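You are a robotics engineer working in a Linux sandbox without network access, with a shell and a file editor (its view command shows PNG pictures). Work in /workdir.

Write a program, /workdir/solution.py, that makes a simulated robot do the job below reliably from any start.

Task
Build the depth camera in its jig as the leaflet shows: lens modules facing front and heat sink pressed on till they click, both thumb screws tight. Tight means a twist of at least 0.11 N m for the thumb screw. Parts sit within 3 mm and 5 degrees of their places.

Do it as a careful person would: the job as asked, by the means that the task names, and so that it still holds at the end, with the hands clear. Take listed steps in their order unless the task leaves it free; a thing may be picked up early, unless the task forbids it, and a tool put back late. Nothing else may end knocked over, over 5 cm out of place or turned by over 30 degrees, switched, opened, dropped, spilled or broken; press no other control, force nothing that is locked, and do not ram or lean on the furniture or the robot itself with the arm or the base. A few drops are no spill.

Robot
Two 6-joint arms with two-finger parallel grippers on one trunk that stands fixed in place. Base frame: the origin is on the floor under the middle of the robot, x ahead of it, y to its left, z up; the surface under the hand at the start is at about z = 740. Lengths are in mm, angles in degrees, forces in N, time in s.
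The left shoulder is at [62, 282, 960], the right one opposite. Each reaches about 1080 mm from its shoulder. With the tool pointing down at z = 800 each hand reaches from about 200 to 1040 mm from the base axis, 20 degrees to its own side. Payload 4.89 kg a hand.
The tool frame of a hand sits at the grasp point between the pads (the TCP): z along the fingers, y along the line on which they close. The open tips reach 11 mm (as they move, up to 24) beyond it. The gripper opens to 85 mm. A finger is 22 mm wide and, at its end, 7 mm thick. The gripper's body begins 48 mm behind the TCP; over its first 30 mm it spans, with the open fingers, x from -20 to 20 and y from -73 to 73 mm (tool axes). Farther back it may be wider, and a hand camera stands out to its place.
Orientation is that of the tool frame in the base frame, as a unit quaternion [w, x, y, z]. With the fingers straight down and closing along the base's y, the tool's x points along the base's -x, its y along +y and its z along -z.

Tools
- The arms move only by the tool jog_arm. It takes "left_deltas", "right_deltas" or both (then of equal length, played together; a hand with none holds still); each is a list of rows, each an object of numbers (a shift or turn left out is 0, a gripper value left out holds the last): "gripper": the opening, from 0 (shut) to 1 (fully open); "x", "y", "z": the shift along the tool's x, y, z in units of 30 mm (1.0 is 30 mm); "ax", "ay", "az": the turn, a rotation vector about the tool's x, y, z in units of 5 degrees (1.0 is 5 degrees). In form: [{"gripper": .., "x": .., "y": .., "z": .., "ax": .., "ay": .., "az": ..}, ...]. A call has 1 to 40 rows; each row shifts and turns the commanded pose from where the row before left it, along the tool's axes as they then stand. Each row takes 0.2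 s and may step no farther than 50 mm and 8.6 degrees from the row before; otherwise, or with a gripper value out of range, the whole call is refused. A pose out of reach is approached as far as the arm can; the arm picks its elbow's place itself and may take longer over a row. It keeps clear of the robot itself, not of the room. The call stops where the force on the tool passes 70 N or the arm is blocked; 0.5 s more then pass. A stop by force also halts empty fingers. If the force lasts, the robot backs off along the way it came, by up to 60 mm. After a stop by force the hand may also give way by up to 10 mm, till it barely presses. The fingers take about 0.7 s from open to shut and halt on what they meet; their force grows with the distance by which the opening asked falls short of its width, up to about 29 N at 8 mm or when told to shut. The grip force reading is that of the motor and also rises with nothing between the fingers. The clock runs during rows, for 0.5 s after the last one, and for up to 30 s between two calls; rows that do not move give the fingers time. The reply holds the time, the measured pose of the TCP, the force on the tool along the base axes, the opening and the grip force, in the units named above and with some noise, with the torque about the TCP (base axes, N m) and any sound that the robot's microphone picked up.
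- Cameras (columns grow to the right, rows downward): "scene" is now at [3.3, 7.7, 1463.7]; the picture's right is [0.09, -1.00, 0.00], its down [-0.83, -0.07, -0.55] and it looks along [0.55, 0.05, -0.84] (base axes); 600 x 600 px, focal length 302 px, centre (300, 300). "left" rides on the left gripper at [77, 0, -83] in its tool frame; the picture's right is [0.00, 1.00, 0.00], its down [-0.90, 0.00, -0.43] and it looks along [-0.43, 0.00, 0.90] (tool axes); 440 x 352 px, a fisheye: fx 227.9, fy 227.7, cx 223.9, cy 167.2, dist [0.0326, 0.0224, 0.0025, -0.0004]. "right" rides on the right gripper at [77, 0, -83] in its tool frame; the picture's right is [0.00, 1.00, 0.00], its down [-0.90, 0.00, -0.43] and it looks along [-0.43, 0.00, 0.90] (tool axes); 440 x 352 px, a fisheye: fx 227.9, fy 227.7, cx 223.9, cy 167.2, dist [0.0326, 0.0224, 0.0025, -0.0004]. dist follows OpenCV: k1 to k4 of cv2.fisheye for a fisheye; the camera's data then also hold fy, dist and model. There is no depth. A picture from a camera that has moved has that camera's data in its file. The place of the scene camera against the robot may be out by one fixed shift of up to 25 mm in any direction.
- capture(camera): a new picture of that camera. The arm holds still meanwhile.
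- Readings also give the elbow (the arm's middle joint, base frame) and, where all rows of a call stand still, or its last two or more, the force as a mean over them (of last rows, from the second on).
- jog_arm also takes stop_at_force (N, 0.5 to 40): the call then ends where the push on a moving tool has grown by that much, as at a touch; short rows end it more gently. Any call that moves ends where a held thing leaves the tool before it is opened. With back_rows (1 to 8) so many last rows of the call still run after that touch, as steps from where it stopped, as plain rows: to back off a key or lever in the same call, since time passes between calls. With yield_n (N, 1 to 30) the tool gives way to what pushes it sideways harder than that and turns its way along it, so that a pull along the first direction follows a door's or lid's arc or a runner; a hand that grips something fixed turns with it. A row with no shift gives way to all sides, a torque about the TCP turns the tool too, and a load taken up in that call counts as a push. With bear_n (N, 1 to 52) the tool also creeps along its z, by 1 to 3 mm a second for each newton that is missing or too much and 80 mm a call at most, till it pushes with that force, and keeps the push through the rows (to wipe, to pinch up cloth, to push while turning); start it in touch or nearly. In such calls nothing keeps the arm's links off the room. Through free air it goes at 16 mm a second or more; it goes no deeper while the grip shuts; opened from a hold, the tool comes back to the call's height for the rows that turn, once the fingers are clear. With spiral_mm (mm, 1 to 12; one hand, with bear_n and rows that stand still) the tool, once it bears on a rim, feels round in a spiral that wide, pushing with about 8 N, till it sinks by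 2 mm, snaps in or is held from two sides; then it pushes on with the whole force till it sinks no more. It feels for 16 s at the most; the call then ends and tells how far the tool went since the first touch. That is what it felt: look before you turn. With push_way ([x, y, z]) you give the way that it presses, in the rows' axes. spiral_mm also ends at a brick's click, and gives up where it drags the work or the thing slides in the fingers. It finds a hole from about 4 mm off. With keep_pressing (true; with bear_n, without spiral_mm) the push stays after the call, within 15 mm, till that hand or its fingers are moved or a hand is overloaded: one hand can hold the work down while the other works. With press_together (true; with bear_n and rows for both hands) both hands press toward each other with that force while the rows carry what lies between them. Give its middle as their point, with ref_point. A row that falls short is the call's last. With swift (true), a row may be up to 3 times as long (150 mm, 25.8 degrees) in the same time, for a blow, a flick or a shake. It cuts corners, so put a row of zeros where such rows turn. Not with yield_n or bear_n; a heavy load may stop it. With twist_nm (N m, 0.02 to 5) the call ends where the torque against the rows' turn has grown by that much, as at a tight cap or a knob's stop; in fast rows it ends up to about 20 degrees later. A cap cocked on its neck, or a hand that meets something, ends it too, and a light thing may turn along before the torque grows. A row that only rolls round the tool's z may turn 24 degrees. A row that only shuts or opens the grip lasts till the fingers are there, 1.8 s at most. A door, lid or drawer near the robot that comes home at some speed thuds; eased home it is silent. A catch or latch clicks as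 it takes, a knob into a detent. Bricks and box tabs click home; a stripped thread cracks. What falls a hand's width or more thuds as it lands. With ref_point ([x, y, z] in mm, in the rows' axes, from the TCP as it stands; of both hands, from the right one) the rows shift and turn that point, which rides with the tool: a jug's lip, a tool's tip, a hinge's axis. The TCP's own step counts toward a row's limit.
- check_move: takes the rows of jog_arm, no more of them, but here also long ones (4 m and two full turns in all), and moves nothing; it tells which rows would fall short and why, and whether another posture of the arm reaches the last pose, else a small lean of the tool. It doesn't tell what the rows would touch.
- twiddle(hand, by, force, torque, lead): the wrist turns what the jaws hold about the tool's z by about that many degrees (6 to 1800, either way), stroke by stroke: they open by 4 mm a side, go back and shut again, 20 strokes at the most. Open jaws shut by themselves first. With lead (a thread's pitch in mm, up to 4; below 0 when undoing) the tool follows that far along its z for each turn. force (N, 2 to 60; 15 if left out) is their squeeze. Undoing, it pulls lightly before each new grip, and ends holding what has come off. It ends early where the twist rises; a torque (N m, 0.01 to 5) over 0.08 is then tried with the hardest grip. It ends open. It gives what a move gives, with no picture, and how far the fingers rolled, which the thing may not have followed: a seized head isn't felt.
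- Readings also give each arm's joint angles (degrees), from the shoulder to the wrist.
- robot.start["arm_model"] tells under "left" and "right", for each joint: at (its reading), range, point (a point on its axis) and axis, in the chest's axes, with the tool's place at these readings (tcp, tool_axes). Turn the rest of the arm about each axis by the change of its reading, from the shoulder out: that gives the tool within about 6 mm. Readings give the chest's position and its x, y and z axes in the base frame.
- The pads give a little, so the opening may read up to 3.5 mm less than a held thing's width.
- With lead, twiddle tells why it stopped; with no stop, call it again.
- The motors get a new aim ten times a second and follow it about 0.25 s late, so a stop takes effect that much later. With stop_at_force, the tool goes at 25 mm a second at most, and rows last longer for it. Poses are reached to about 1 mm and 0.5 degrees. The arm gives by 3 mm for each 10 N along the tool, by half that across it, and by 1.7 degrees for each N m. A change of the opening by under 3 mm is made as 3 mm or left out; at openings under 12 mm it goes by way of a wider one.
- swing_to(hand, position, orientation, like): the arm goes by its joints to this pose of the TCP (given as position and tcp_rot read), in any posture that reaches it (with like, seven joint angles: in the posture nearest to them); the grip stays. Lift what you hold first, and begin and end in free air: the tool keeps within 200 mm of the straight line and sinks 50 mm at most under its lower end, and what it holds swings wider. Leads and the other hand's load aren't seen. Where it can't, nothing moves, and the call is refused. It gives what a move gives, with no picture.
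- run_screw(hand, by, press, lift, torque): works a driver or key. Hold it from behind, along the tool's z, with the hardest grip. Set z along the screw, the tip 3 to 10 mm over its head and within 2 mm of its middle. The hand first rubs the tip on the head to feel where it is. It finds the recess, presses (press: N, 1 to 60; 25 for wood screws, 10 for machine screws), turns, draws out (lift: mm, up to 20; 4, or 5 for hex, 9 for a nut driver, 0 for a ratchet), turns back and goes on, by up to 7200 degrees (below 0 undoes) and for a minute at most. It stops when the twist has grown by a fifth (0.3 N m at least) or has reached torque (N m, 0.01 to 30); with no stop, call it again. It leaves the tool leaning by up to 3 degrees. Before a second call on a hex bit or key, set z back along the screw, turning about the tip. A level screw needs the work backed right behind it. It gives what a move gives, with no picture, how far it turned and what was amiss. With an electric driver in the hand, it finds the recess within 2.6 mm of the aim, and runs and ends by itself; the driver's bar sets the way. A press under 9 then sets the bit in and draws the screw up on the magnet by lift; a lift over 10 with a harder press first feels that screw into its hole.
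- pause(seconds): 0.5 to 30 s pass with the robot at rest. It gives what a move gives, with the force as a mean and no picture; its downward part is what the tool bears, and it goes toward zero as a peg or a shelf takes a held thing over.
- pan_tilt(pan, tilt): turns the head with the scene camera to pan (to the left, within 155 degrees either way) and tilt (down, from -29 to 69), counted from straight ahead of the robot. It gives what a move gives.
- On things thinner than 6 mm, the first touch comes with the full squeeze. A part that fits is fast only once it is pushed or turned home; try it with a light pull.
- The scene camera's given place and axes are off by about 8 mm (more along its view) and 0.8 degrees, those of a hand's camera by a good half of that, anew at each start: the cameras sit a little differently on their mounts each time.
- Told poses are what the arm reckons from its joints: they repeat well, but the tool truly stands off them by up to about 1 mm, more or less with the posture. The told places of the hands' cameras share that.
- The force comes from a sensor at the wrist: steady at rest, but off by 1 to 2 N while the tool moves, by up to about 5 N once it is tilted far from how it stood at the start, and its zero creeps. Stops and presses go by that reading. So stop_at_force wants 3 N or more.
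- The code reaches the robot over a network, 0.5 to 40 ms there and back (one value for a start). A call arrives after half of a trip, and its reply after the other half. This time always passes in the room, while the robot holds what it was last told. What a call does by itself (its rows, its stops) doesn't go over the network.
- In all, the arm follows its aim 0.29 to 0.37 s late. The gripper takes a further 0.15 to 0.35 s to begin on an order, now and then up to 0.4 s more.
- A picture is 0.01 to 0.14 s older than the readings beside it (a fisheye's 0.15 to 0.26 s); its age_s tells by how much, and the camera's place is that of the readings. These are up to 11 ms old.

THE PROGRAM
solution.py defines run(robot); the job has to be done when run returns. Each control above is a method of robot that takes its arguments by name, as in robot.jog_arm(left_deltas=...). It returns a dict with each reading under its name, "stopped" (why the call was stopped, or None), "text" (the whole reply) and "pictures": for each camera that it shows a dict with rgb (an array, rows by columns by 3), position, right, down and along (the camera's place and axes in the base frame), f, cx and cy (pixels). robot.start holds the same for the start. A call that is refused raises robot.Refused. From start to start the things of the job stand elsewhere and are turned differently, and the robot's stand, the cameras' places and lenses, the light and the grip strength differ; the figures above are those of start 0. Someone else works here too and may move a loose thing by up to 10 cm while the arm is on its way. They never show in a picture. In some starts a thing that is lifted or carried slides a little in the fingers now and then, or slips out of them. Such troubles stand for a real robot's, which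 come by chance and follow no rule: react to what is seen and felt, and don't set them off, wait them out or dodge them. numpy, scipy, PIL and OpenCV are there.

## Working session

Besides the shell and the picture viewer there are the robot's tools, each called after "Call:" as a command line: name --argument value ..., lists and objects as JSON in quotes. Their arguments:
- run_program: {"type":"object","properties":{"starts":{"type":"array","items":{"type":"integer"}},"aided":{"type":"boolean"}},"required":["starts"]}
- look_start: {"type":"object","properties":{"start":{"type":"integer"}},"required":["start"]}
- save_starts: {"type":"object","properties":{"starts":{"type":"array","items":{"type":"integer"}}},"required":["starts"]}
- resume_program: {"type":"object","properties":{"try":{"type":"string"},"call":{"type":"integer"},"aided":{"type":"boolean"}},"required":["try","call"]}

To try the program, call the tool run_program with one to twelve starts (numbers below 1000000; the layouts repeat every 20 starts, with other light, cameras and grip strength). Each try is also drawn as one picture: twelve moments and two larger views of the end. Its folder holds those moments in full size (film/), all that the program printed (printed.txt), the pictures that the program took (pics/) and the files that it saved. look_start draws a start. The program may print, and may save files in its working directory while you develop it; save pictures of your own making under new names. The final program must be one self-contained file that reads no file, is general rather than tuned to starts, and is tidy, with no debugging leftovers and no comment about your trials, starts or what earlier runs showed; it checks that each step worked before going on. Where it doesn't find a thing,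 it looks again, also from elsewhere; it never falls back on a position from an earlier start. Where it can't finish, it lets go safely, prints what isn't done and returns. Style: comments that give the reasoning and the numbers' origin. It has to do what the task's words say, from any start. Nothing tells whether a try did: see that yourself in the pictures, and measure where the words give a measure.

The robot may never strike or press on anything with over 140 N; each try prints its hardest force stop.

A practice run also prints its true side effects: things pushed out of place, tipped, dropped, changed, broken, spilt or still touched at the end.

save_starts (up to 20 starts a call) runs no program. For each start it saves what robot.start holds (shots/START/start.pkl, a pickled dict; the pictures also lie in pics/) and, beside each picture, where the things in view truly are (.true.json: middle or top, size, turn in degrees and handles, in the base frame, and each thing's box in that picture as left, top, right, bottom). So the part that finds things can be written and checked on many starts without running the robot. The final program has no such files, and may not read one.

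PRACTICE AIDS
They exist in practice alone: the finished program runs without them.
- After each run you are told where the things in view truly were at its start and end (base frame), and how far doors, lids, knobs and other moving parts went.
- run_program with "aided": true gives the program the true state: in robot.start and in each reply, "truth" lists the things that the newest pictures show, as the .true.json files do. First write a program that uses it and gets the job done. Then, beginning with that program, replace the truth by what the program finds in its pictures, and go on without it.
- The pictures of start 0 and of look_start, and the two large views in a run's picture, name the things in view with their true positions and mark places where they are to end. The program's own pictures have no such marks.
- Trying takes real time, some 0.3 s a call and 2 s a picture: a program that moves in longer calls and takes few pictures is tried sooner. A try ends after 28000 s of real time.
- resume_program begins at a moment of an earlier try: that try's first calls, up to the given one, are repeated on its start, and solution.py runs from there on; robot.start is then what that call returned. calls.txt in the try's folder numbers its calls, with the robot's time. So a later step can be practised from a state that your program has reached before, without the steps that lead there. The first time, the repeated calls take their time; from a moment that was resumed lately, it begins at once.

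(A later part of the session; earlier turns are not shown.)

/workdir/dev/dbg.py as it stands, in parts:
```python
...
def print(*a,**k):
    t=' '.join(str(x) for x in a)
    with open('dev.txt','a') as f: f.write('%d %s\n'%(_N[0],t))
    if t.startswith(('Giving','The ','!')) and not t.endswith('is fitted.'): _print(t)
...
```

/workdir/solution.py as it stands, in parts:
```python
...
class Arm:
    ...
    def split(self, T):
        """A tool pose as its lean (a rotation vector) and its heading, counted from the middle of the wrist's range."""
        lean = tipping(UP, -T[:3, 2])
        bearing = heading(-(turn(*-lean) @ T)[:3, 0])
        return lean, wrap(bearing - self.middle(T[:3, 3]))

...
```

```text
truly, at the start (base frame, mm): circuit board middle [557.0, 337.0, 751.0], turned -68.0 degrees; face plate middle [601.0, -259.0, 761.0], turned -89.0 degrees; camera cover middle [747.0, -242.0, 755.0], turned 10.0 degrees; lens module middle [657.0, 164.0, 754.0], turned -156.0 degrees; lens module middle [631.0, 286.0, 754.0], turned -103.0 degrees; lens module middle [653.0, 209.0, 754.0], turned 139.0 degrees; heat sink middle [716.0, 319.0, 754.0], turned -70.0 degrees; thumb screw middle [678.0, -362.0, 763.0], turned 91.0 degrees; thumb screw middle [738.0, -361.0, 763.0], turned 91.0 degrees; black plug middle [680.0, 459.0, 746.0], turned -90.0 degrees; black lead middle [587.0, 505.0, 743.0]; parts pad middle [701.0, 244.0, 746.0], turned -70.0 degrees; parts pad middle [676.0, -287.0, 750.0], turned -89.0 degrees; black plug middle [680.0, 551.0, 746.0], turned -90.0 degrees; green plug middle [680.0, 590.0, 746.0], turned -90.0 degrees; camera case middle [745.0, -20.0, 768.0], turned -90.0 degrees
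truly, at the end (base frame, mm): circuit board middle [737.0, -20.0, 766.0], turned -90.0 degrees; face plate middle [688.0, -21.0, 770.0], turned -90.0 degrees; camera cover middle [745.0, -20.0, 793.0], turned -90.0 degrees; lens module middle [707.0, 10.0, 770.0], turned -90.0 degrees; lens module middle [707.0, -20.0, 770.0], turned -90.0 degrees; lens module middle [707.0, -50.0, 770.0], turned -90.0 degrees; heat sink middle [764.0, -20.0, 770.0], turned -90.0 degrees; black lead middle [587.0, 505.0, 743.0]; treat box left lid wing middle [599.0, -537.0, 741.0], turned to 0.0 degrees (shut 90.0, open 0.0); treat box left back ear middle [590.0, -646.0, 741.0], turned to 0.0 degrees (shut 90.0, open 0.0); black plug middle [680.0, 459.0, 746.0], turned -90.0 degrees; black plug middle [680.0, 551.0, 746.0], turned -90.0 degrees; green plug middle [680.0, 590.0, 746.0], turned -90.0 degrees; treat box lid flap middle [710.0, -439.0, 741.0], turned to 0.0 degrees (shut 90.0, open 0.0); treat box lid middle [710.0, -540.0, 741.0], turned to 0.0 degrees (shut 90.0, open 0.0); parts pad middle [676.0, -287.0, 750.0], turned -89.0 degrees
truly, parts that move: treat box lid flap turns from 90 (shut) to 0 (open) degrees: 0 at the start, 0 to 0 on the way, 0 at the end; treat box lid turns from 90 (shut) to 0 (open) degrees: 0 at the start, 0 to 0 on the way, 0 at the end; treat box right lid wing turns from 90 (shut) to 0 (open) degrees: 0 at the start, 0 to 0 on the way, 0 at the end; treat box left lid wing turns from 90 (shut) to 0 (open) degrees: 0 at the start, 0 to 0 on the way, 0 at the end; treat box left back ear turns from 90 (shut) to 0 (open) degrees: 0 at the start, 0 to 0 on the way, 0 at the end; treat box back wall turns from 90 (shut) to 0 (open) degrees: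 -0 at the start, -0 to -0 on the way, -0 at the end; treat box right back ear turns from 90 (shut) to 0 (open) degrees: 0 at the start, 0 to 0 on the way, 0 at the end
The circuit board is fitted.
The red lens module is fitted.
The yellow lens module is fitted.
The blue lens module: the fingers shut to 0.0 mm, not to 21.6.
The blue lens module is fitted.
The heat sink is fitted.
The face plate is fitted.
The cover is fitted.
The left thumb screw is fitted.
The right thumb screw is fitted.

start 131: the program ran to its end; ended at 957 s after 357 calls; force stops 0; side effects: none; picture: runs/026_start131/film.png
truly, at the start (base frame, mm): circuit board middle [762.0, 361.0, 751.0], turned 170.0 degrees; face plate middle [529.0, -174.0, 761.0], turned -98.0 degrees; camera cover middle [688.0, -126.0, 754.0], turned 83.0 degrees; lens module middle [563.0, 148.0, 749.0], turned -94.0 degrees; lens module middle [571.0, 383.0, 754.0], turned -96.0 degrees; lens module middle [564.0, 318.0, 754.0], turned -96.0 degrees; heat sink middle [673.0, 373.0, 754.0], turned -96.0 degrees; thumb screw middle [588.0, -288.0, 763.0], turned 82.0 degrees; thumb screw middle [630.0, -289.0, 756.0], turned -155.0 degrees; parts pad middle [599.0, -214.0, 750.0], turned -98.0 degrees; camera case middle [645.0, 30.0, 768.0], turned -90.0 degrees; parts pad middle [627.0, 312.0, 746.0], turned -96.0 degrees; black plug middle [580.0, 509.0, 746.0], turned -90.0 degrees; treat box lid flap middle [610.0, -389.0, 741.0], turned to 0.0 degrees (shut 90.0, open 0.0); black lead middle [487.0, 555.0, 743.0]; black plug middle [580.0, 601.0, 746.0], turned -90.0 degrees
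truly, at the end (base frame, mm): circuit board middle [637.0, 29.0, 766.0], turned -90.0 degrees; face plate middle [589.0, 29.0, 770.0], turned -90.0 degrees; camera cover middle [645.0, 30.0, 793.0], turned -90.0 degrees; lens module middle [607.0, 59.0, 770.0], turned -90.0 degrees; lens module middle [608.0, 29.0, 770.0], turned -90.0 degrees; lens module middle [608.0, -1.0, 770.0], turned -89.0 degrees; heat sink middle [664.0, 29.0, 770.0], turned -90.0 degrees; thumb screw middle [693.0, 70.0, 792.0], turned -137.0 degrees; thumb screw middle [693.0, -10.0, 792.0], turned 14.0 degrees; treat box left lid wing middle [499.0, -487.0, 741.0], turned to 0.0 degrees (shut 90.0, open 0.0); black lead middle [487.0, 555.0, 743.0]; treat box left back ear middle [490.0, -596.0, 741.0], turned to 0.0 degrees (shut 90.0, open 0.0); black plug middle [580.0, 509.0, 746.0], turned -90.0 degrees; treat box lid middle [610.0, -490.0, 741.0], turned to 0.0 degrees (shut 90.0, open 0.0); black plug middle [580.0, 601.0, 746.0], turned -90.0 degrees; treat box lid flap middle [610.0, -389.0, 741.0], turned to 0.0 degrees (shut 90.0, open 0.0)
truly, parts that move: treat box lid flap turns from 90 (shut) to 0 (open) degrees: 0 at the start, 0 to 0 on the way, 0 at the end; treat box lid turns from 90 (shut) to 0 (open) degrees: 0 at the start, 0 to 0 on the way, 0 at the end; treat box right lid wing turns from 90 (shut) to 0 (open) degrees: 0 at the start, 0 to 0 on the way, 0 at the end; treat box left lid wing turns from 90 (shut) to 0 (open) degrees: 0 at the start, 0 to 0 on the way, 0 at the end; treat box left back ear turns from 90 (shut) to 0 (open) degrees: 0 at the start, 0 to 0 on the way, 0 at the end; treat box back wall turns from 90 (shut) to 0 (open) degrees: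 -0 at the start, -0 to -0 on the way, -0 at the end
The circuit board is fitted.
The red lens module is fitted.
The yellow lens module is fitted.
The blue lens module is fitted.
The heat sink is fitted.
The face plate: the right arm stopped: stopped in row 11 (right hand): the held thing left the tool; the commanded pose is now the measured one.
The face plate is fitted.
The cover is fitted.
The left thumb screw is fitted.
The right thumb screw is fitted.

start 132: the program ran to its end; ended at 975 s after 363 calls; force stops 0; side effects: none; picture: runs/026_start132/film.png
truly, at the start (base frame, mm): circuit board middle [773.0, 144.0, 756.0], turned 138.0 degrees; face plate middle [554.0, -214.0, 761.0], turned -86.0 degrees; camera cover middle [688.0, -207.0, 755.0], turned 121.0 degrees; lens module middle [610.0, 168.0, 750.0], turned -22.0 degrees; lens module middle [679.0, 332.0, 754.0], turned -152.0 degrees; lens module middle [649.0, 287.0, 754.0], turned -108.0 degrees; heat sink middle [767.0, 317.0, 754.0], turned -108.0 degrees; thumb screw middle [668.0, -372.0, 749.0], turned -174.0 degrees; thumb screw middle [695.0, -309.0, 763.0], turned 94.0 degrees; parts pad middle [630.0, -238.0, 750.0], turned -86.0 degrees; treat box lid flap middle [710.0, -439.0, 741.0], turned to 0.0 degrees (shut 90.0, open 0.0); camera case middle [745.0, -20.0, 768.0], turned -90.0 degrees; parts pad middle [708.0, 268.0, 746.0], turned -108.0 degrees; black plug middle [680.0, 459.0, 746.0], turned -90.0 degrees; black lead middle [587.0, 505.0, 743.0]; treat box left lid wing middle [599.0, -537.0, 741.0], turned to 0.0 degrees (shut 90.0, open 0.0)
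truly, at the end (base frame, mm): circuit board middle [738.0, -20.0, 766.0], turned -89.0 degrees; face plate middle [689.0, -21.0, 770.0], turned -90.0 degrees; camera cover middle [745.0, -20.0, 793.0], turned -90.0 degrees; lens module middle [707.0, 9.0, 770.0], turned -89.0 degrees; lens module middle [708.0, -21.0, 770.0], turned -89.0 degrees; lens module middle [708.0, -51.0, 770.0], turned -89.0 degrees; heat sink middle [765.0, -20.0, 770.0], turned -89.0 degrees; thumb screw middle [793.0, 20.0, 792.0], turned -119.0 degrees; thumb screw middle [793.0, -60.0, 792.0], turned -141.0 degrees; black lead middle [587.0, 505.0, 743.0]; treat box left lid wing middle [599.0, -537.0, 741.0], turned to 0.0 degrees (shut 90.0, open 0.0); treat box left back ear middle [590.0, -646.0, 741.0], turned to 0.0 degrees (shut 90.0, open 0.0); black plug middle [680.0, 459.0, 746.0], turned -90.0 degrees; black plug middle [680.0, 551.0, 746.0], turned -90.0 degrees; green plug middle [680.0, 590.0, 746.0], turned -90.0 degrees; treat box lid flap middle [710.0, -439.0, 741.0], turned to 0.0 degrees (shut 90.0, open 0.0)
truly, parts that move: treat box lid flap turns from 90 (shut) to 0 (open) degrees: 0 at the start, 0 to 0 on the way, 0 at the end; treat box left lid wing turns from 90 (shut) to 0 (open) degrees: 0 at the start, 0 to 0 on the way, 0 at the end; treat box lid turns from 90 (shut) to 0 (open) degrees: 0 at the start, 0 to 0 on the way, 0 at the end; treat box right lid wing turns from 90 (shut) to 0 (open) degrees: 0 at the start, 0 to 0 on the way, 0 at the end; treat box left back ear turns from 90 (shut) to 0 (open) degrees: 0 at the start, 0 to 0 on the way, 0 at the end; treat box back wall turns from 90 (shut) to 0 (open) degrees: -0 at the start, -0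 to -0 on the way, -0 at the end
The circuit board is fitted.
The red lens module is fitted.
The yellow lens module is fitted.
The blue lens module is fitted.
The heat sink is fitted.
The face plate is fitted.
The cover is fitted.
The left thumb screw is fitted.
The right thumb screw is fitted.

start 133: the program ran to its end; ended at 902 s after 344 calls; force stops 0; side effects: none; picture: runs/026_start133/film.png
truly, at the start (base frame, mm): circuit board middle [565.0, -60.0, 748.0], turned -157.0 degrees; face plate middle [585.0, -269.0, 761.0], turned -101.0 degrees; camera cover middle [908.0, -418.0, 750.0], turned -34.0 degrees; lens module middle [553.0, 94.0, 754.0], turned 80.0 degrees; lens module middle [604.0, 258.0, 754.0], turned -103.0 degrees; lens module middle [589.0, 194.0, 754.0], turned -103.0 degrees; heat sink middle [704.0, 234.0, 754.0], turned -103.0 degrees; thumb screw middle [637.0, -387.0, 763.0], turned 79.0 degrees; thumb screw middle [672.0, -393.0, 754.0], turned 78.0 degrees; parts pad middle [652.0, -313.0, 750.0], turned -101.0 degrees; treat box lid flap middle [710.0, -489.0, 741.0], turned to 0.0 degrees (shut 90.0, open 0.0); camera case middle [745.0, -70.0, 768.0], turned -90.0 degrees; parts pad middle [650.0, 180.0, 746.0], turned -103.0 degrees; treat box lid middle [710.0, -590.0, 741.0], turned to 0.0 degrees (shut 90.0, open 0.0); treat box left lid wing middle [599.0, -587.0, 741.0], turned to 0.0 degrees (shut 90.0, open 0.0); treat box right lid wing middle [821.0, -587.0, 741.0], turned to 0.0 degrees (shut 90.0, open 0.0)
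truly, at the end (base frame, mm): circuit board middle [738.0, -71.0, 766.0], turned -89.0 degrees; face plate middle [689.0, -71.0, 770.0], turned -89.0 degrees; camera cover middle [745.0, -70.0, 793.0], turned -90.0 degrees; lens module middle [708.0, -41.0, 770.0], turned -89.0 degrees; lens module middle [708.0, -71.0, 770.0], turned -89.0 degrees; lens module middle [709.0, -101.0, 770.0], turned -89.0 degrees; heat sink middle [765.0, -70.0, 770.0], turned -89.0 degrees; thumb screw middle [793.0, -30.0, 792.0], turned -134.0 degrees; thumb screw middle [793.0, -110.0, 792.0], turned 45.0 degrees; black lead middle [587.0, 455.0, 743.0]; treat box left lid wing middle [599.0, -587.0, 741.0], turned to 0.0 degrees (shut 90.0, open 0.0); black plug middle [680.0, 501.0, 746.0], turned -90.0 degrees; green plug middle [680.0, 540.0, 746.0], turned -90.0 degrees; black plug middle [680.0, 409.0, 746.0], turned -90.0 degrees; treat box left back ear middle [590.0, -696.0, 741.0], turned to 0.0 degrees (shut 90.0, open 0.0); parts pad middle [652.0, -313.0, 750.0], turned -101.0 degrees
truly, parts that move: treat box lid flap turns from 90 (shut) to 0 (open) degrees: 0 at the start, 0 to 0 on the way, 0 at the end; treat box lid turns from 90 (shut) to 0 (open) degrees: 0 at the start, 0 to 0 on the way, 0 at the end; treat box left lid wing turns from 90 (shut) to 0 (open) degrees: 0 at the start, 0 to 0 on the way, 0 at the end; treat box right lid wing turns from 90 (shut) to 0 (open) degrees: 0 at the start, 0 to 0 on the way, 0 at the end; treat box left back ear turns from 90 (shut) to 0 (open) degrees: 0 at the start, 0 to 0 on the way, 0 at the end; treat box right back ear turns from 90 (shut) to 0 (open) degrees: 0 at the start, 0 to 0 on the way, 0 at the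 end; treat box back wall turns from 90 (shut) to 0 (open) degrees: -0 at the start, -0 to -0 on the way, -0 at the end
The circuit board is fitted.
The red lens module is fitted.
The yellow lens module is fitted.
The blue lens module is fitted.
The heat sink is fitted.
The face plate is fitted.
The cover is fitted.
The left thumb screw is fitted.
The right thumb screw is fitted.

start 134: the program ran to its end; ended at 900 s after 346 calls; force stops 0; side effects: none; picture: runs/026_start134/film.png
truly, at the start (base frame, mm): circuit board middle [698.0, 243.0, 759.0], turned 70.0 degrees; face plate middle [587.0, -202.0, 761.0], turned -94.0 degrees; camera cover middle [483.0, -32.0, 753.0], turned 56.0 degrees; lens module middle [559.0, 218.0, 754.0], turned -72.0 degrees; lens module middle [512.0, 358.0, 754.0], turned -92.0 degrees; lens module middle [538.0, 280.0, 754.0], turned -72.0 degrees; heat sink middle [616.0, 374.0, 754.0], turned -72.0 degrees; thumb screw middle [654.0, -345.0, 756.0], turned 172.0 degrees; thumb screw middle [724.0, -334.0, 756.0], turned 100.0 degrees; parts pad middle [598.0, 299.0, 746.0], turned -72.0 degrees; black plug middle [580.0, 509.0, 746.0], turned -90.0 degrees; parts pad middle [660.0, -237.0, 750.0], turned -94.0 degrees; camera case middle [645.0, 30.0, 768.0], turned -90.0 degrees; black lead middle [487.0, 555.0, 743.0]; black plug middle [580.0, 601.0, 746.0], turned -90.0 degrees; treat box lid flap middle [610.0, -389.0, 741.0], turned to 0.0 degrees (shut 90.0, open 0.0)
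truly, at the end (base frame, mm): circuit board middle [638.0, 30.0, 766.0], turned -90.0 degrees; face plate middle [589.0, 29.0, 770.0], turned -90.0 degrees; camera cover middle [644.0, 30.0, 793.0], turned -90.0 degrees; lens module middle [608.0, 60.0, 770.0], turned -90.0 degrees; lens module middle [608.0, 30.0, 770.0], turned -89.0 degrees; lens module middle [608.0, 0.0, 770.0], turned -90.0 degrees; heat sink middle [665.0, 30.0, 770.0], turned -91.0 degrees; thumb screw middle [693.0, 70.0, 792.0], turned 23.0 degrees; thumb screw middle [693.0, -10.0, 792.0], turned -55.0 degrees; treat box left lid wing middle [499.0, -487.0, 741.0], turned to 0.0 degrees (shut 90.0, open 0.0); black lead middle [487.0, 555.0, 743.0]; treat box left back ear middle [490.0, -596.0, 741.0], turned to 0.0 degrees (shut 90.0, open 0.0); black plug middle [580.0, 509.0, 746.0], turned -90.0 degrees; treat box lid middle [610.0, -490.0, 741.0], turned to 0.0 degrees (shut 90.0, open 0.0); black plug middle [580.0, 601.0, 746.0], turned -90.0 degrees; treat box lid flap middle [610.0, -389.0, 741.0], turned to 0.0 degrees (shut 90.0, open 0.0)
truly, parts that move: treat box lid flap turns from 90 (shut) to 0 (open) degrees: 0 at the start, 0 to 0 on the way, 0 at the end; treat box lid turns from 90 (shut) to 0 (open) degrees: 0 at the start, 0 to 0 on the way, 0 at the end; treat box right lid wing turns from 90 (shut) to 0 (open) degrees: 0 at the start, 0 to 0 on the way, 0 at the end; treat box left lid wing turns from 90 (shut) to 0 (open) degrees: 0 at the start, 0 to 0 on the way, 0 at the end; treat box left back ear turns from 90 (shut) to 0 (open) degrees: 0 at the start, 0 to 0 on the way, 0 at the end; treat box back wall turns from 90 (shut) to 0 (open) degrees: -0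 at the start, -0 to -0 on the way, -0 at the end; treat box right back ear turns from 90 (shut) to 0 (open) degrees: 0 at the start, 0 to 0 on the way, 0 at the end
The circuit board is fitted.
The red lens module is fitted.
The yellow lens module is fitted.
The blue lens module is fitted.
The heat sink: it is no longer where it was.
The heat sink is fitted.
The face plate is fitted.
The cover is fitted.
The left thumb screw is fitted.
The right thumb screw is fitted.

start 135: the program ran to its end; ended at 975 s after 389 calls; force stops 0; side effects: none; picture: runs/026_start135/film.png
truly, at the start (base frame, mm): circuit board middle [580.0, 34.0, 748.0], turned -55.0 degrees; face plate middle [583.0, -269.0, 761.0], turned -65.0 degrees; camera cover middle [652.0, -199.0, 755.0], turned 110.0 degrees; lens module middle [608.0, 166.0, 754.0], turned -46.0 degrees; lens module middle [616.0, 330.0, 754.0], turned 5.0 degrees; lens module middle [617.0, 252.0, 754.0], turned -91.0 degrees; heat sink middle [706.0, 329.0, 754.0], turned -177.0 degrees; thumb screw middle [696.0, -333.0, 763.0], turned 115.0 degrees; thumb screw middle [765.0, -320.0, 756.0], turned 172.0 degrees; parts pad middle [680.0, 252.0, 746.0], turned -91.0 degrees; parts pad middle [664.0, -265.0, 750.0], turned -65.0 degrees; black plug middle [680.0, 459.0, 746.0], turned -90.0 degrees; camera case middle [745.0, -20.0, 768.0], turned -90.0 degrees; black lead middle [587.0, 505.0, 743.0]; black plug middle [680.0, 551.0, 746.0], turned -90.0 degrees; green plug middle [680.0, 590.0, 746.0], turned -90.0 degrees
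truly, at the end (base frame, mm): circuit board middle [737.0, -20.0, 766.0], turned -90.0 degrees; face plate middle [688.0, -21.0, 770.0], turned -90.0 degrees; camera cover middle [745.0, -21.0, 793.0], turned -90.0 degrees; lens module middle [707.0, 10.0, 770.0], turned -89.0 degrees; lens module middle [707.0, -20.0, 770.0], turned -89.0 degrees; lens module middle [707.0, -50.0, 770.0], turned -90.0 degrees; heat sink middle [764.0, -20.0, 770.0], turned 89.0 degrees; thumb screw middle [793.0, 20.0, 792.0], turned -19.0 degrees; black lead middle [587.0, 505.0, 743.0]; treat box left lid wing middle [599.0, -537.0, 741.0], turned to 0.0 degrees (shut 90.0, open 0.0); treat box left back ear middle [590.0, -646.0, 741.0], turned to 0.0 degrees (shut 90.0, open 0.0); black plug middle [680.0, 459.0, 746.0], turned -90.0 degrees; black plug middle [680.0, 551.0, 746.0], turned -90.0 degrees; green plug middle [680.0, 590.0, 746.0], turned -90.0 degrees; treat box lid flap middle [710.0, -439.0, 741.0], turned to 0.0 degrees (shut 90.0, open 0.0); treat box lid middle [710.0, -540.0, 741.0], turned to 0.0 degrees (shut 90.0, open 0.0)
truly, parts that move: treat box lid flap turns from 90 (shut) to 0 (open) degrees: 0 at the start, 0 to 0 on the way, 0 at the end; treat box lid turns from 90 (shut) to 0 (open) degrees: 0 at the start, 0 to 0 on the way, 0 at the end; treat box right lid wing turns from 90 (shut) to 0 (open) degrees: 0 at the start, 0 to 0 on the way, 0 at the end; treat box left lid wing turns from 90 (shut) to 0 (open) degrees: 0 at the start, 0 to 0 on the way, 0 at the end; treat box left back ear turns from 90 (shut) to 0 (open) degrees: 0 at the start, 0 to 0 on the way, 0 at the end; treat box back wall turns from 90 (shut) to 0 (open) degrees: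 -0 at the start, -0 to -0 on the way, -0 at the end
The circuit board is fitted.
The red lens module is fitted.
The yellow lens module is fitted.
The blue lens module is fitted.
The heat sink is fitted.
The face plate: the right arm stopped: stopped in row 22 (right hand): the held thing left the tool; the commanded pose is now the measured one.
The face plate is fitted.
The cover is fitted.
The left thumb screw is fitted.
The right thumb screw is fitted.
```

```bash
cd /workdir; cat > dev/ends2.py <<'EOF'
import glob,cv2,numpy as np
def pics(s,side): return sorted(glob.glob(f'runs/026_start{s}/pics/*_{side}.png'),key=lambda f:int(f.split('/')[-1].split('_')[0]))
rows=[]
for s,side in (('129','right'),('130','right'),('135','right'),('124','left')):
    crop=(slice(50,250),slice(90,350)) if side=='right' else (slice(10,210),slice(90,350))
    r=np.hstack([cv2.resize(cv2.imread(f)[crop],None,fx=1.6,fy=1.6,interpolation=cv2.INTER_CUBIC) for f in pics(s,side)[-3:]])
    cv2.putText(r,s,(5,25),0,0.9,(0,255,255),2); rows.append(r)
cv2.imwrite('v/ends.png',np.vstack(rows))
EOF
python3 dev/ends2.py; for d in runs/024_* runs/026_*; do echo -n "${d#*start}: tw=$(grep -c twiddle $d/calls.txt) fit=$(grep -c 'is fitted' $d/printed.txt) slip=$(grep -c 'left the tool\|slipped' $d/printed.txt) moved=$(grep -c 'no longer\|shut to' $d/printed.txt); "; done; echo; cmp solution.py runs/026_start124/solution.py && echo identical; cat runs/026_start124/pics/$(ls runs/026_start124/pics | grep left.json | tail -1) | head -c 700
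```

```text
112: tw=6 fit=9 slip=0 moved=0; 113: tw=6 fit=9 slip=0 moved=0; 114: tw=6 fit=9 slip=0 moved=0; 115: tw=6 fit=9 slip=0 moved=1; 116: tw=6 fit=9 slip=1 moved=0; 117: tw=6 fit=9 slip=0 moved=0; 118: tw=6 fit=9 slip=0 moved=0; 119: tw=6 fit=9 slip=1 moved=0; 120: tw=6 fit=9 slip=0 moved=0; 121: tw=6 fit=9 slip=0 moved=0; 122: tw=6 fit=9 slip=1 moved=0; 123: tw=6 fit=9 slip=0 moved=0; 124: tw=6 fit=9 slip=1 moved=1; 125: tw=6 fit=9 slip=0 moved=0; 126: tw=6 fit=9 slip=1 moved=0; 127: tw=6 fit=9 slip=0 moved=0; 128: tw=6 fit=9 slip=2 moved=0; 129: tw=6 fit=9 slip=3 moved=0; 130: tw=6 fit=9 slip=0 moved=1; 131: tw=6 fit=9 slip=1 moved=0; 132: tw=6 fit=9 slip=0 moved=0; 133: tw=6 fit=9 slip=0 moved=0; 134: tw=6 fit=9 slip=0 moved=1; 135: tw=6 fit=9 slip=1 moved=0; 
identical
{"position": [617.2, 23.1, 815.5], "right": [0.2558, 0.9668, -0.0007], "down": [0.0778, -0.0199, 0.9968], "along": [0.9636, -0.255, -0.0803], "f": 227.9, "cx": 223.9, "cy": 167.2, "fy": 227.7, "dist": [0.0326, 0.0224, 0.0025, -0.0004], "model": "fisheye", "age_s": 0.22}
```

View /workdir/v/ends.png

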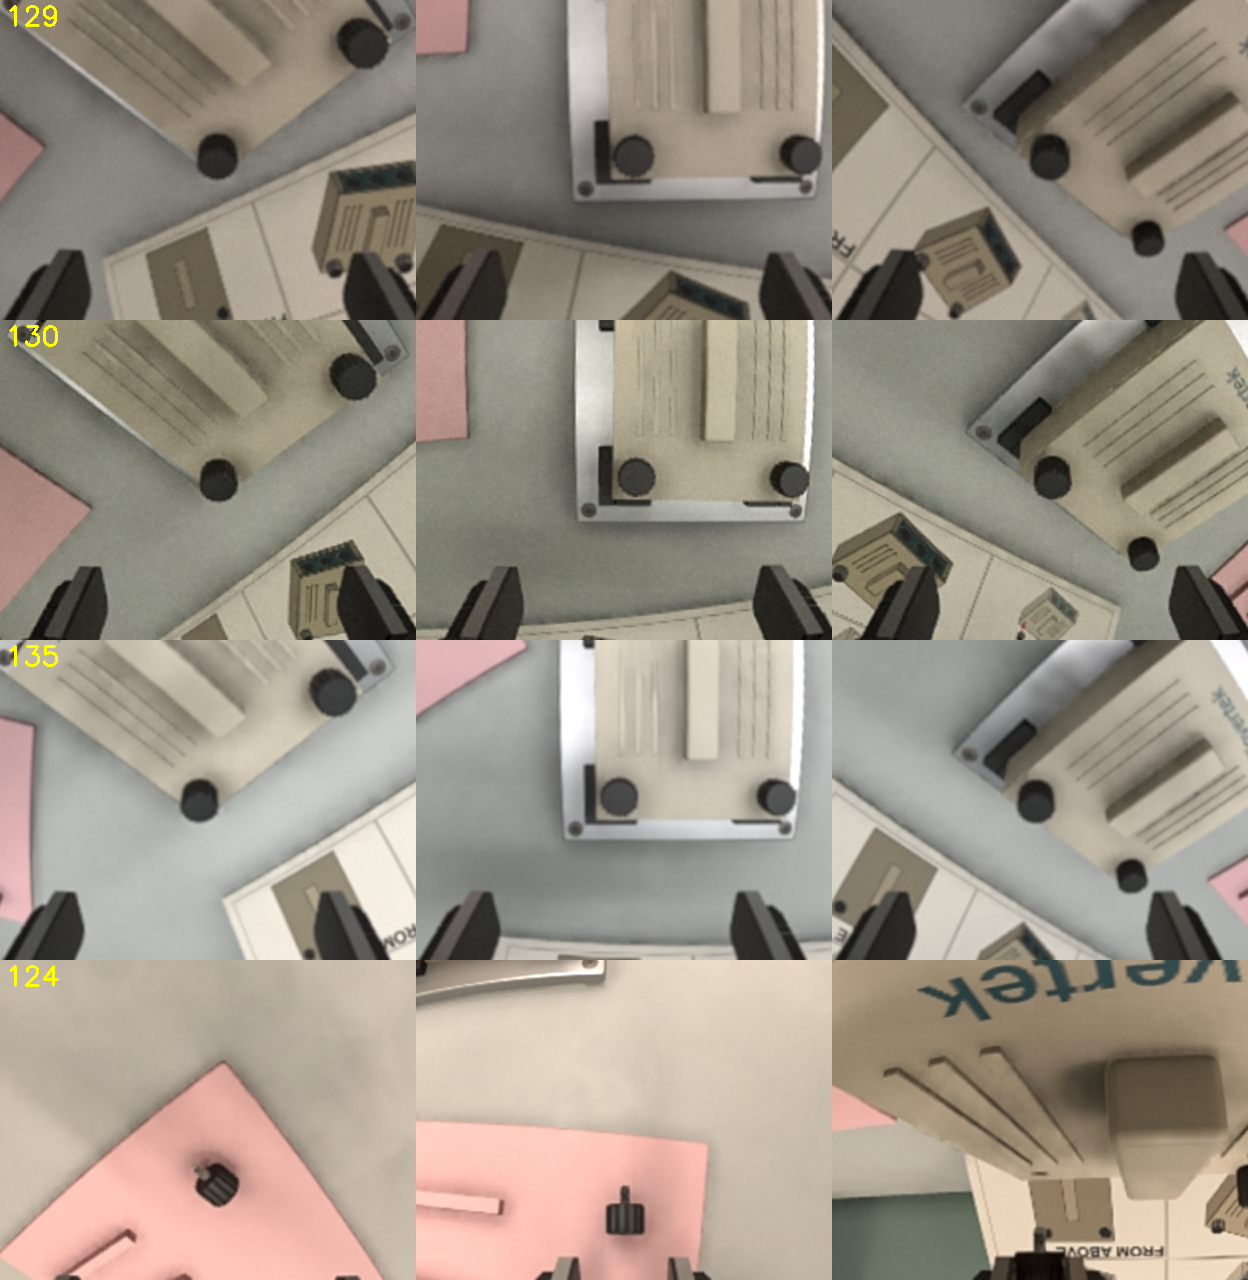

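```bash
cd /workdir; python3 - <<'EOF'
import glob,cv2,json,numpy as np
fs=sorted(glob.glob('runs/026_start124/pics/*_right.png'),key=lambda f:int(f.split('/')[-1].split('_')[0]))
sel=[]
for f in fs[8:]:
    im=cv2.imread(f).astype(int); b,g,r=im[...,0],im[...,1],im[...,2]
    sel.append((((g-r>25)&(g-b>15)).sum(),f))
best=sorted(f for _,f in sorted(sel)[-6:])
print(best)
ims=[]
for f in best:
    im=cv2.imread(f); cv2.putText(im,f.split('/')[-1][:3],(4,18),0,.6,(0,255,255),2); ims.append(im)
cv2.imwrite('v/a.png',np.vstack([np.hstack(ims[:3]),np.hstack(ims[3:])]))
EOF
```

```text
['runs/026_start124/pics/263_right.png', 'runs/026_start124/pics/275_right.png', 'runs/026_start124/pics/282_right.png', 'runs/026_start124/pics/289_right.png', 'runs/026_start124/pics/292_right.png', 'runs/026_start124/pics/301_right.png']
```

View /workdir/v/a.png

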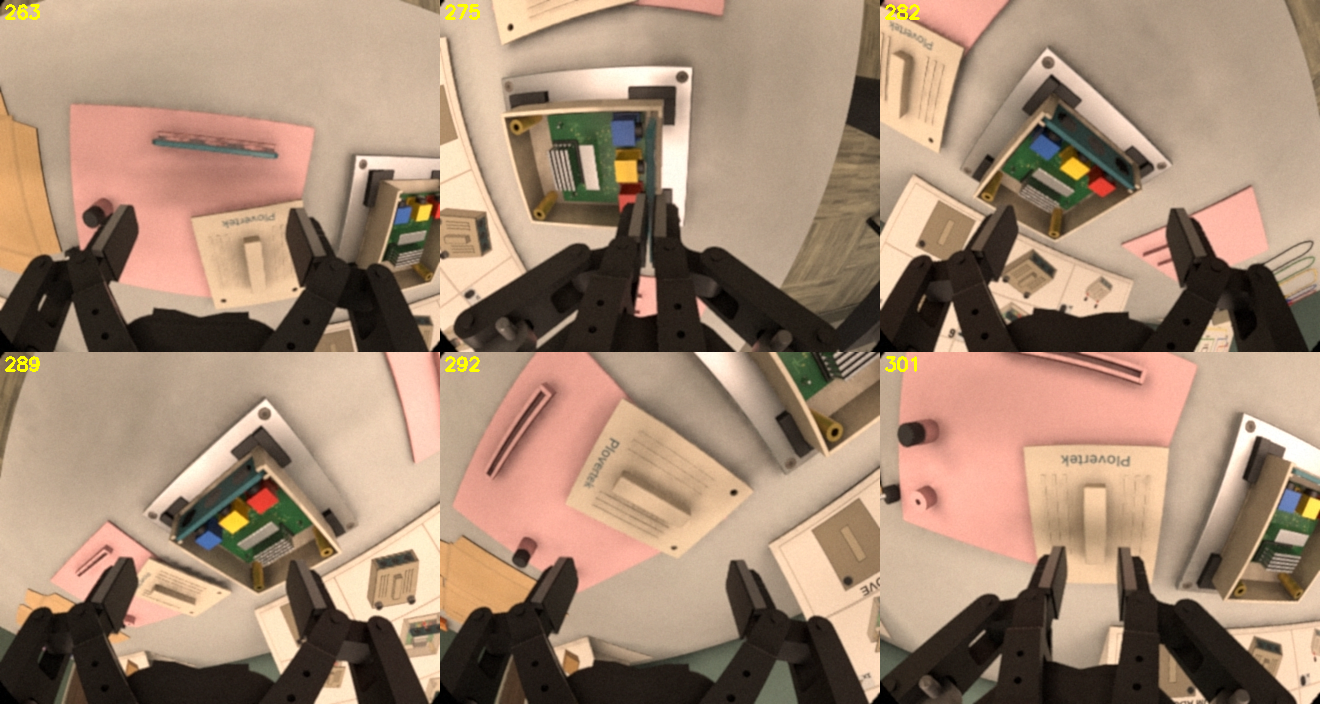

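```bash
cd /workdir; cmp solution.py runs/026_start135/solution.py && cmp solution.py runs/024_start112/solution.py && echo "same as tested"; python3 /tmp/lint.py; grep -nE "DEV|truth|open\(|pickle|trial|earlier|TODO|debug" solution.py; grep -nE "(#|\"\"\").*\b(starts?|runs?|tries|tried)\b" solution.py | cut -c1-160; head -16 solution.py; tail -36 solution.py
```

```text
same as tested
undefined []
unused defs ['run']
unused local odds ['T']
371:    """The origin is the middle of the foot; five fins run along x. Bare metal has no colour: edges are its paint."""
749:    if others:    # half of them start at rest on whatever is there
752:    # Many lines of descent at first, so that look-alike poses are all tried; then fewer, with finer steps.
1032:    # Where it is tried, one after the other. Arm and cameras together are good to about 1 mm.
1970:    """Fits one part. Turning it over takes up to three attempts, and every slip makes it start again."""
"""Builds the depth camera in its jig: circuit board, three lens modules, heat sink, face plate, cover, thumb screws.

Each arm first calibrates its hand camera on the case. Then each part, in the leaflet's order, is measured afresh by
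fitting a model of its edges and colours to pictures from three sides, is turned upright if it lies otherwise, and is
lowered into its seat by touch. A step counts as done only once it is confirmed: by the click of a push fit, by the
twist of a screw, and by measuring the part at its seat. Whatever is moved, slips or falls is looked for and taken anew.
"""
import re
from collections import namedtuple
from contextlib import suppress
from functools import cached_property, lru_cache

import cv2
import numpy as np
from scipy import ndimage
from scipy.spatial.transform import Rotation
        let_go(arm, part)
    except Trouble:
        arm.play(arm.route([shift(z=40) @ arm.aim], 10))


def install(bench, part):
    """Fits one part. Turning it over takes up to three attempts, and every slip makes it start again."""
    troubles = 0
    for _ in range(16):
        try:
            if attempt(bench, part):
                part.seated = True
                print(f"The {part.name} is fitted.")
                return
        except Trouble as trouble:
            print(f"The {part.name}: {trouble}.")
            troubles += 1
            if troubles == 9 or isinstance(trouble, Lost):
                break
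    raise Trouble(f"the {part.name} could not be fitted")


def run(robot):
    bench = Bench(robot)
    try:
        bench.survey()
        for part in bench.parts:
            install(bench, part)
    except Trouble as trouble:
        left_over = ", ".join(part.name for part in bench.parts if not part.seated)
        print(f"Giving up: {trouble}. Not fitted: {left_over}.")
    for arm in bench.arms.values():
        try:
            bench.park(arm)
        except Trouble as trouble:
            print(f"The {arm.side} arm is not parked: {trouble}.")
```

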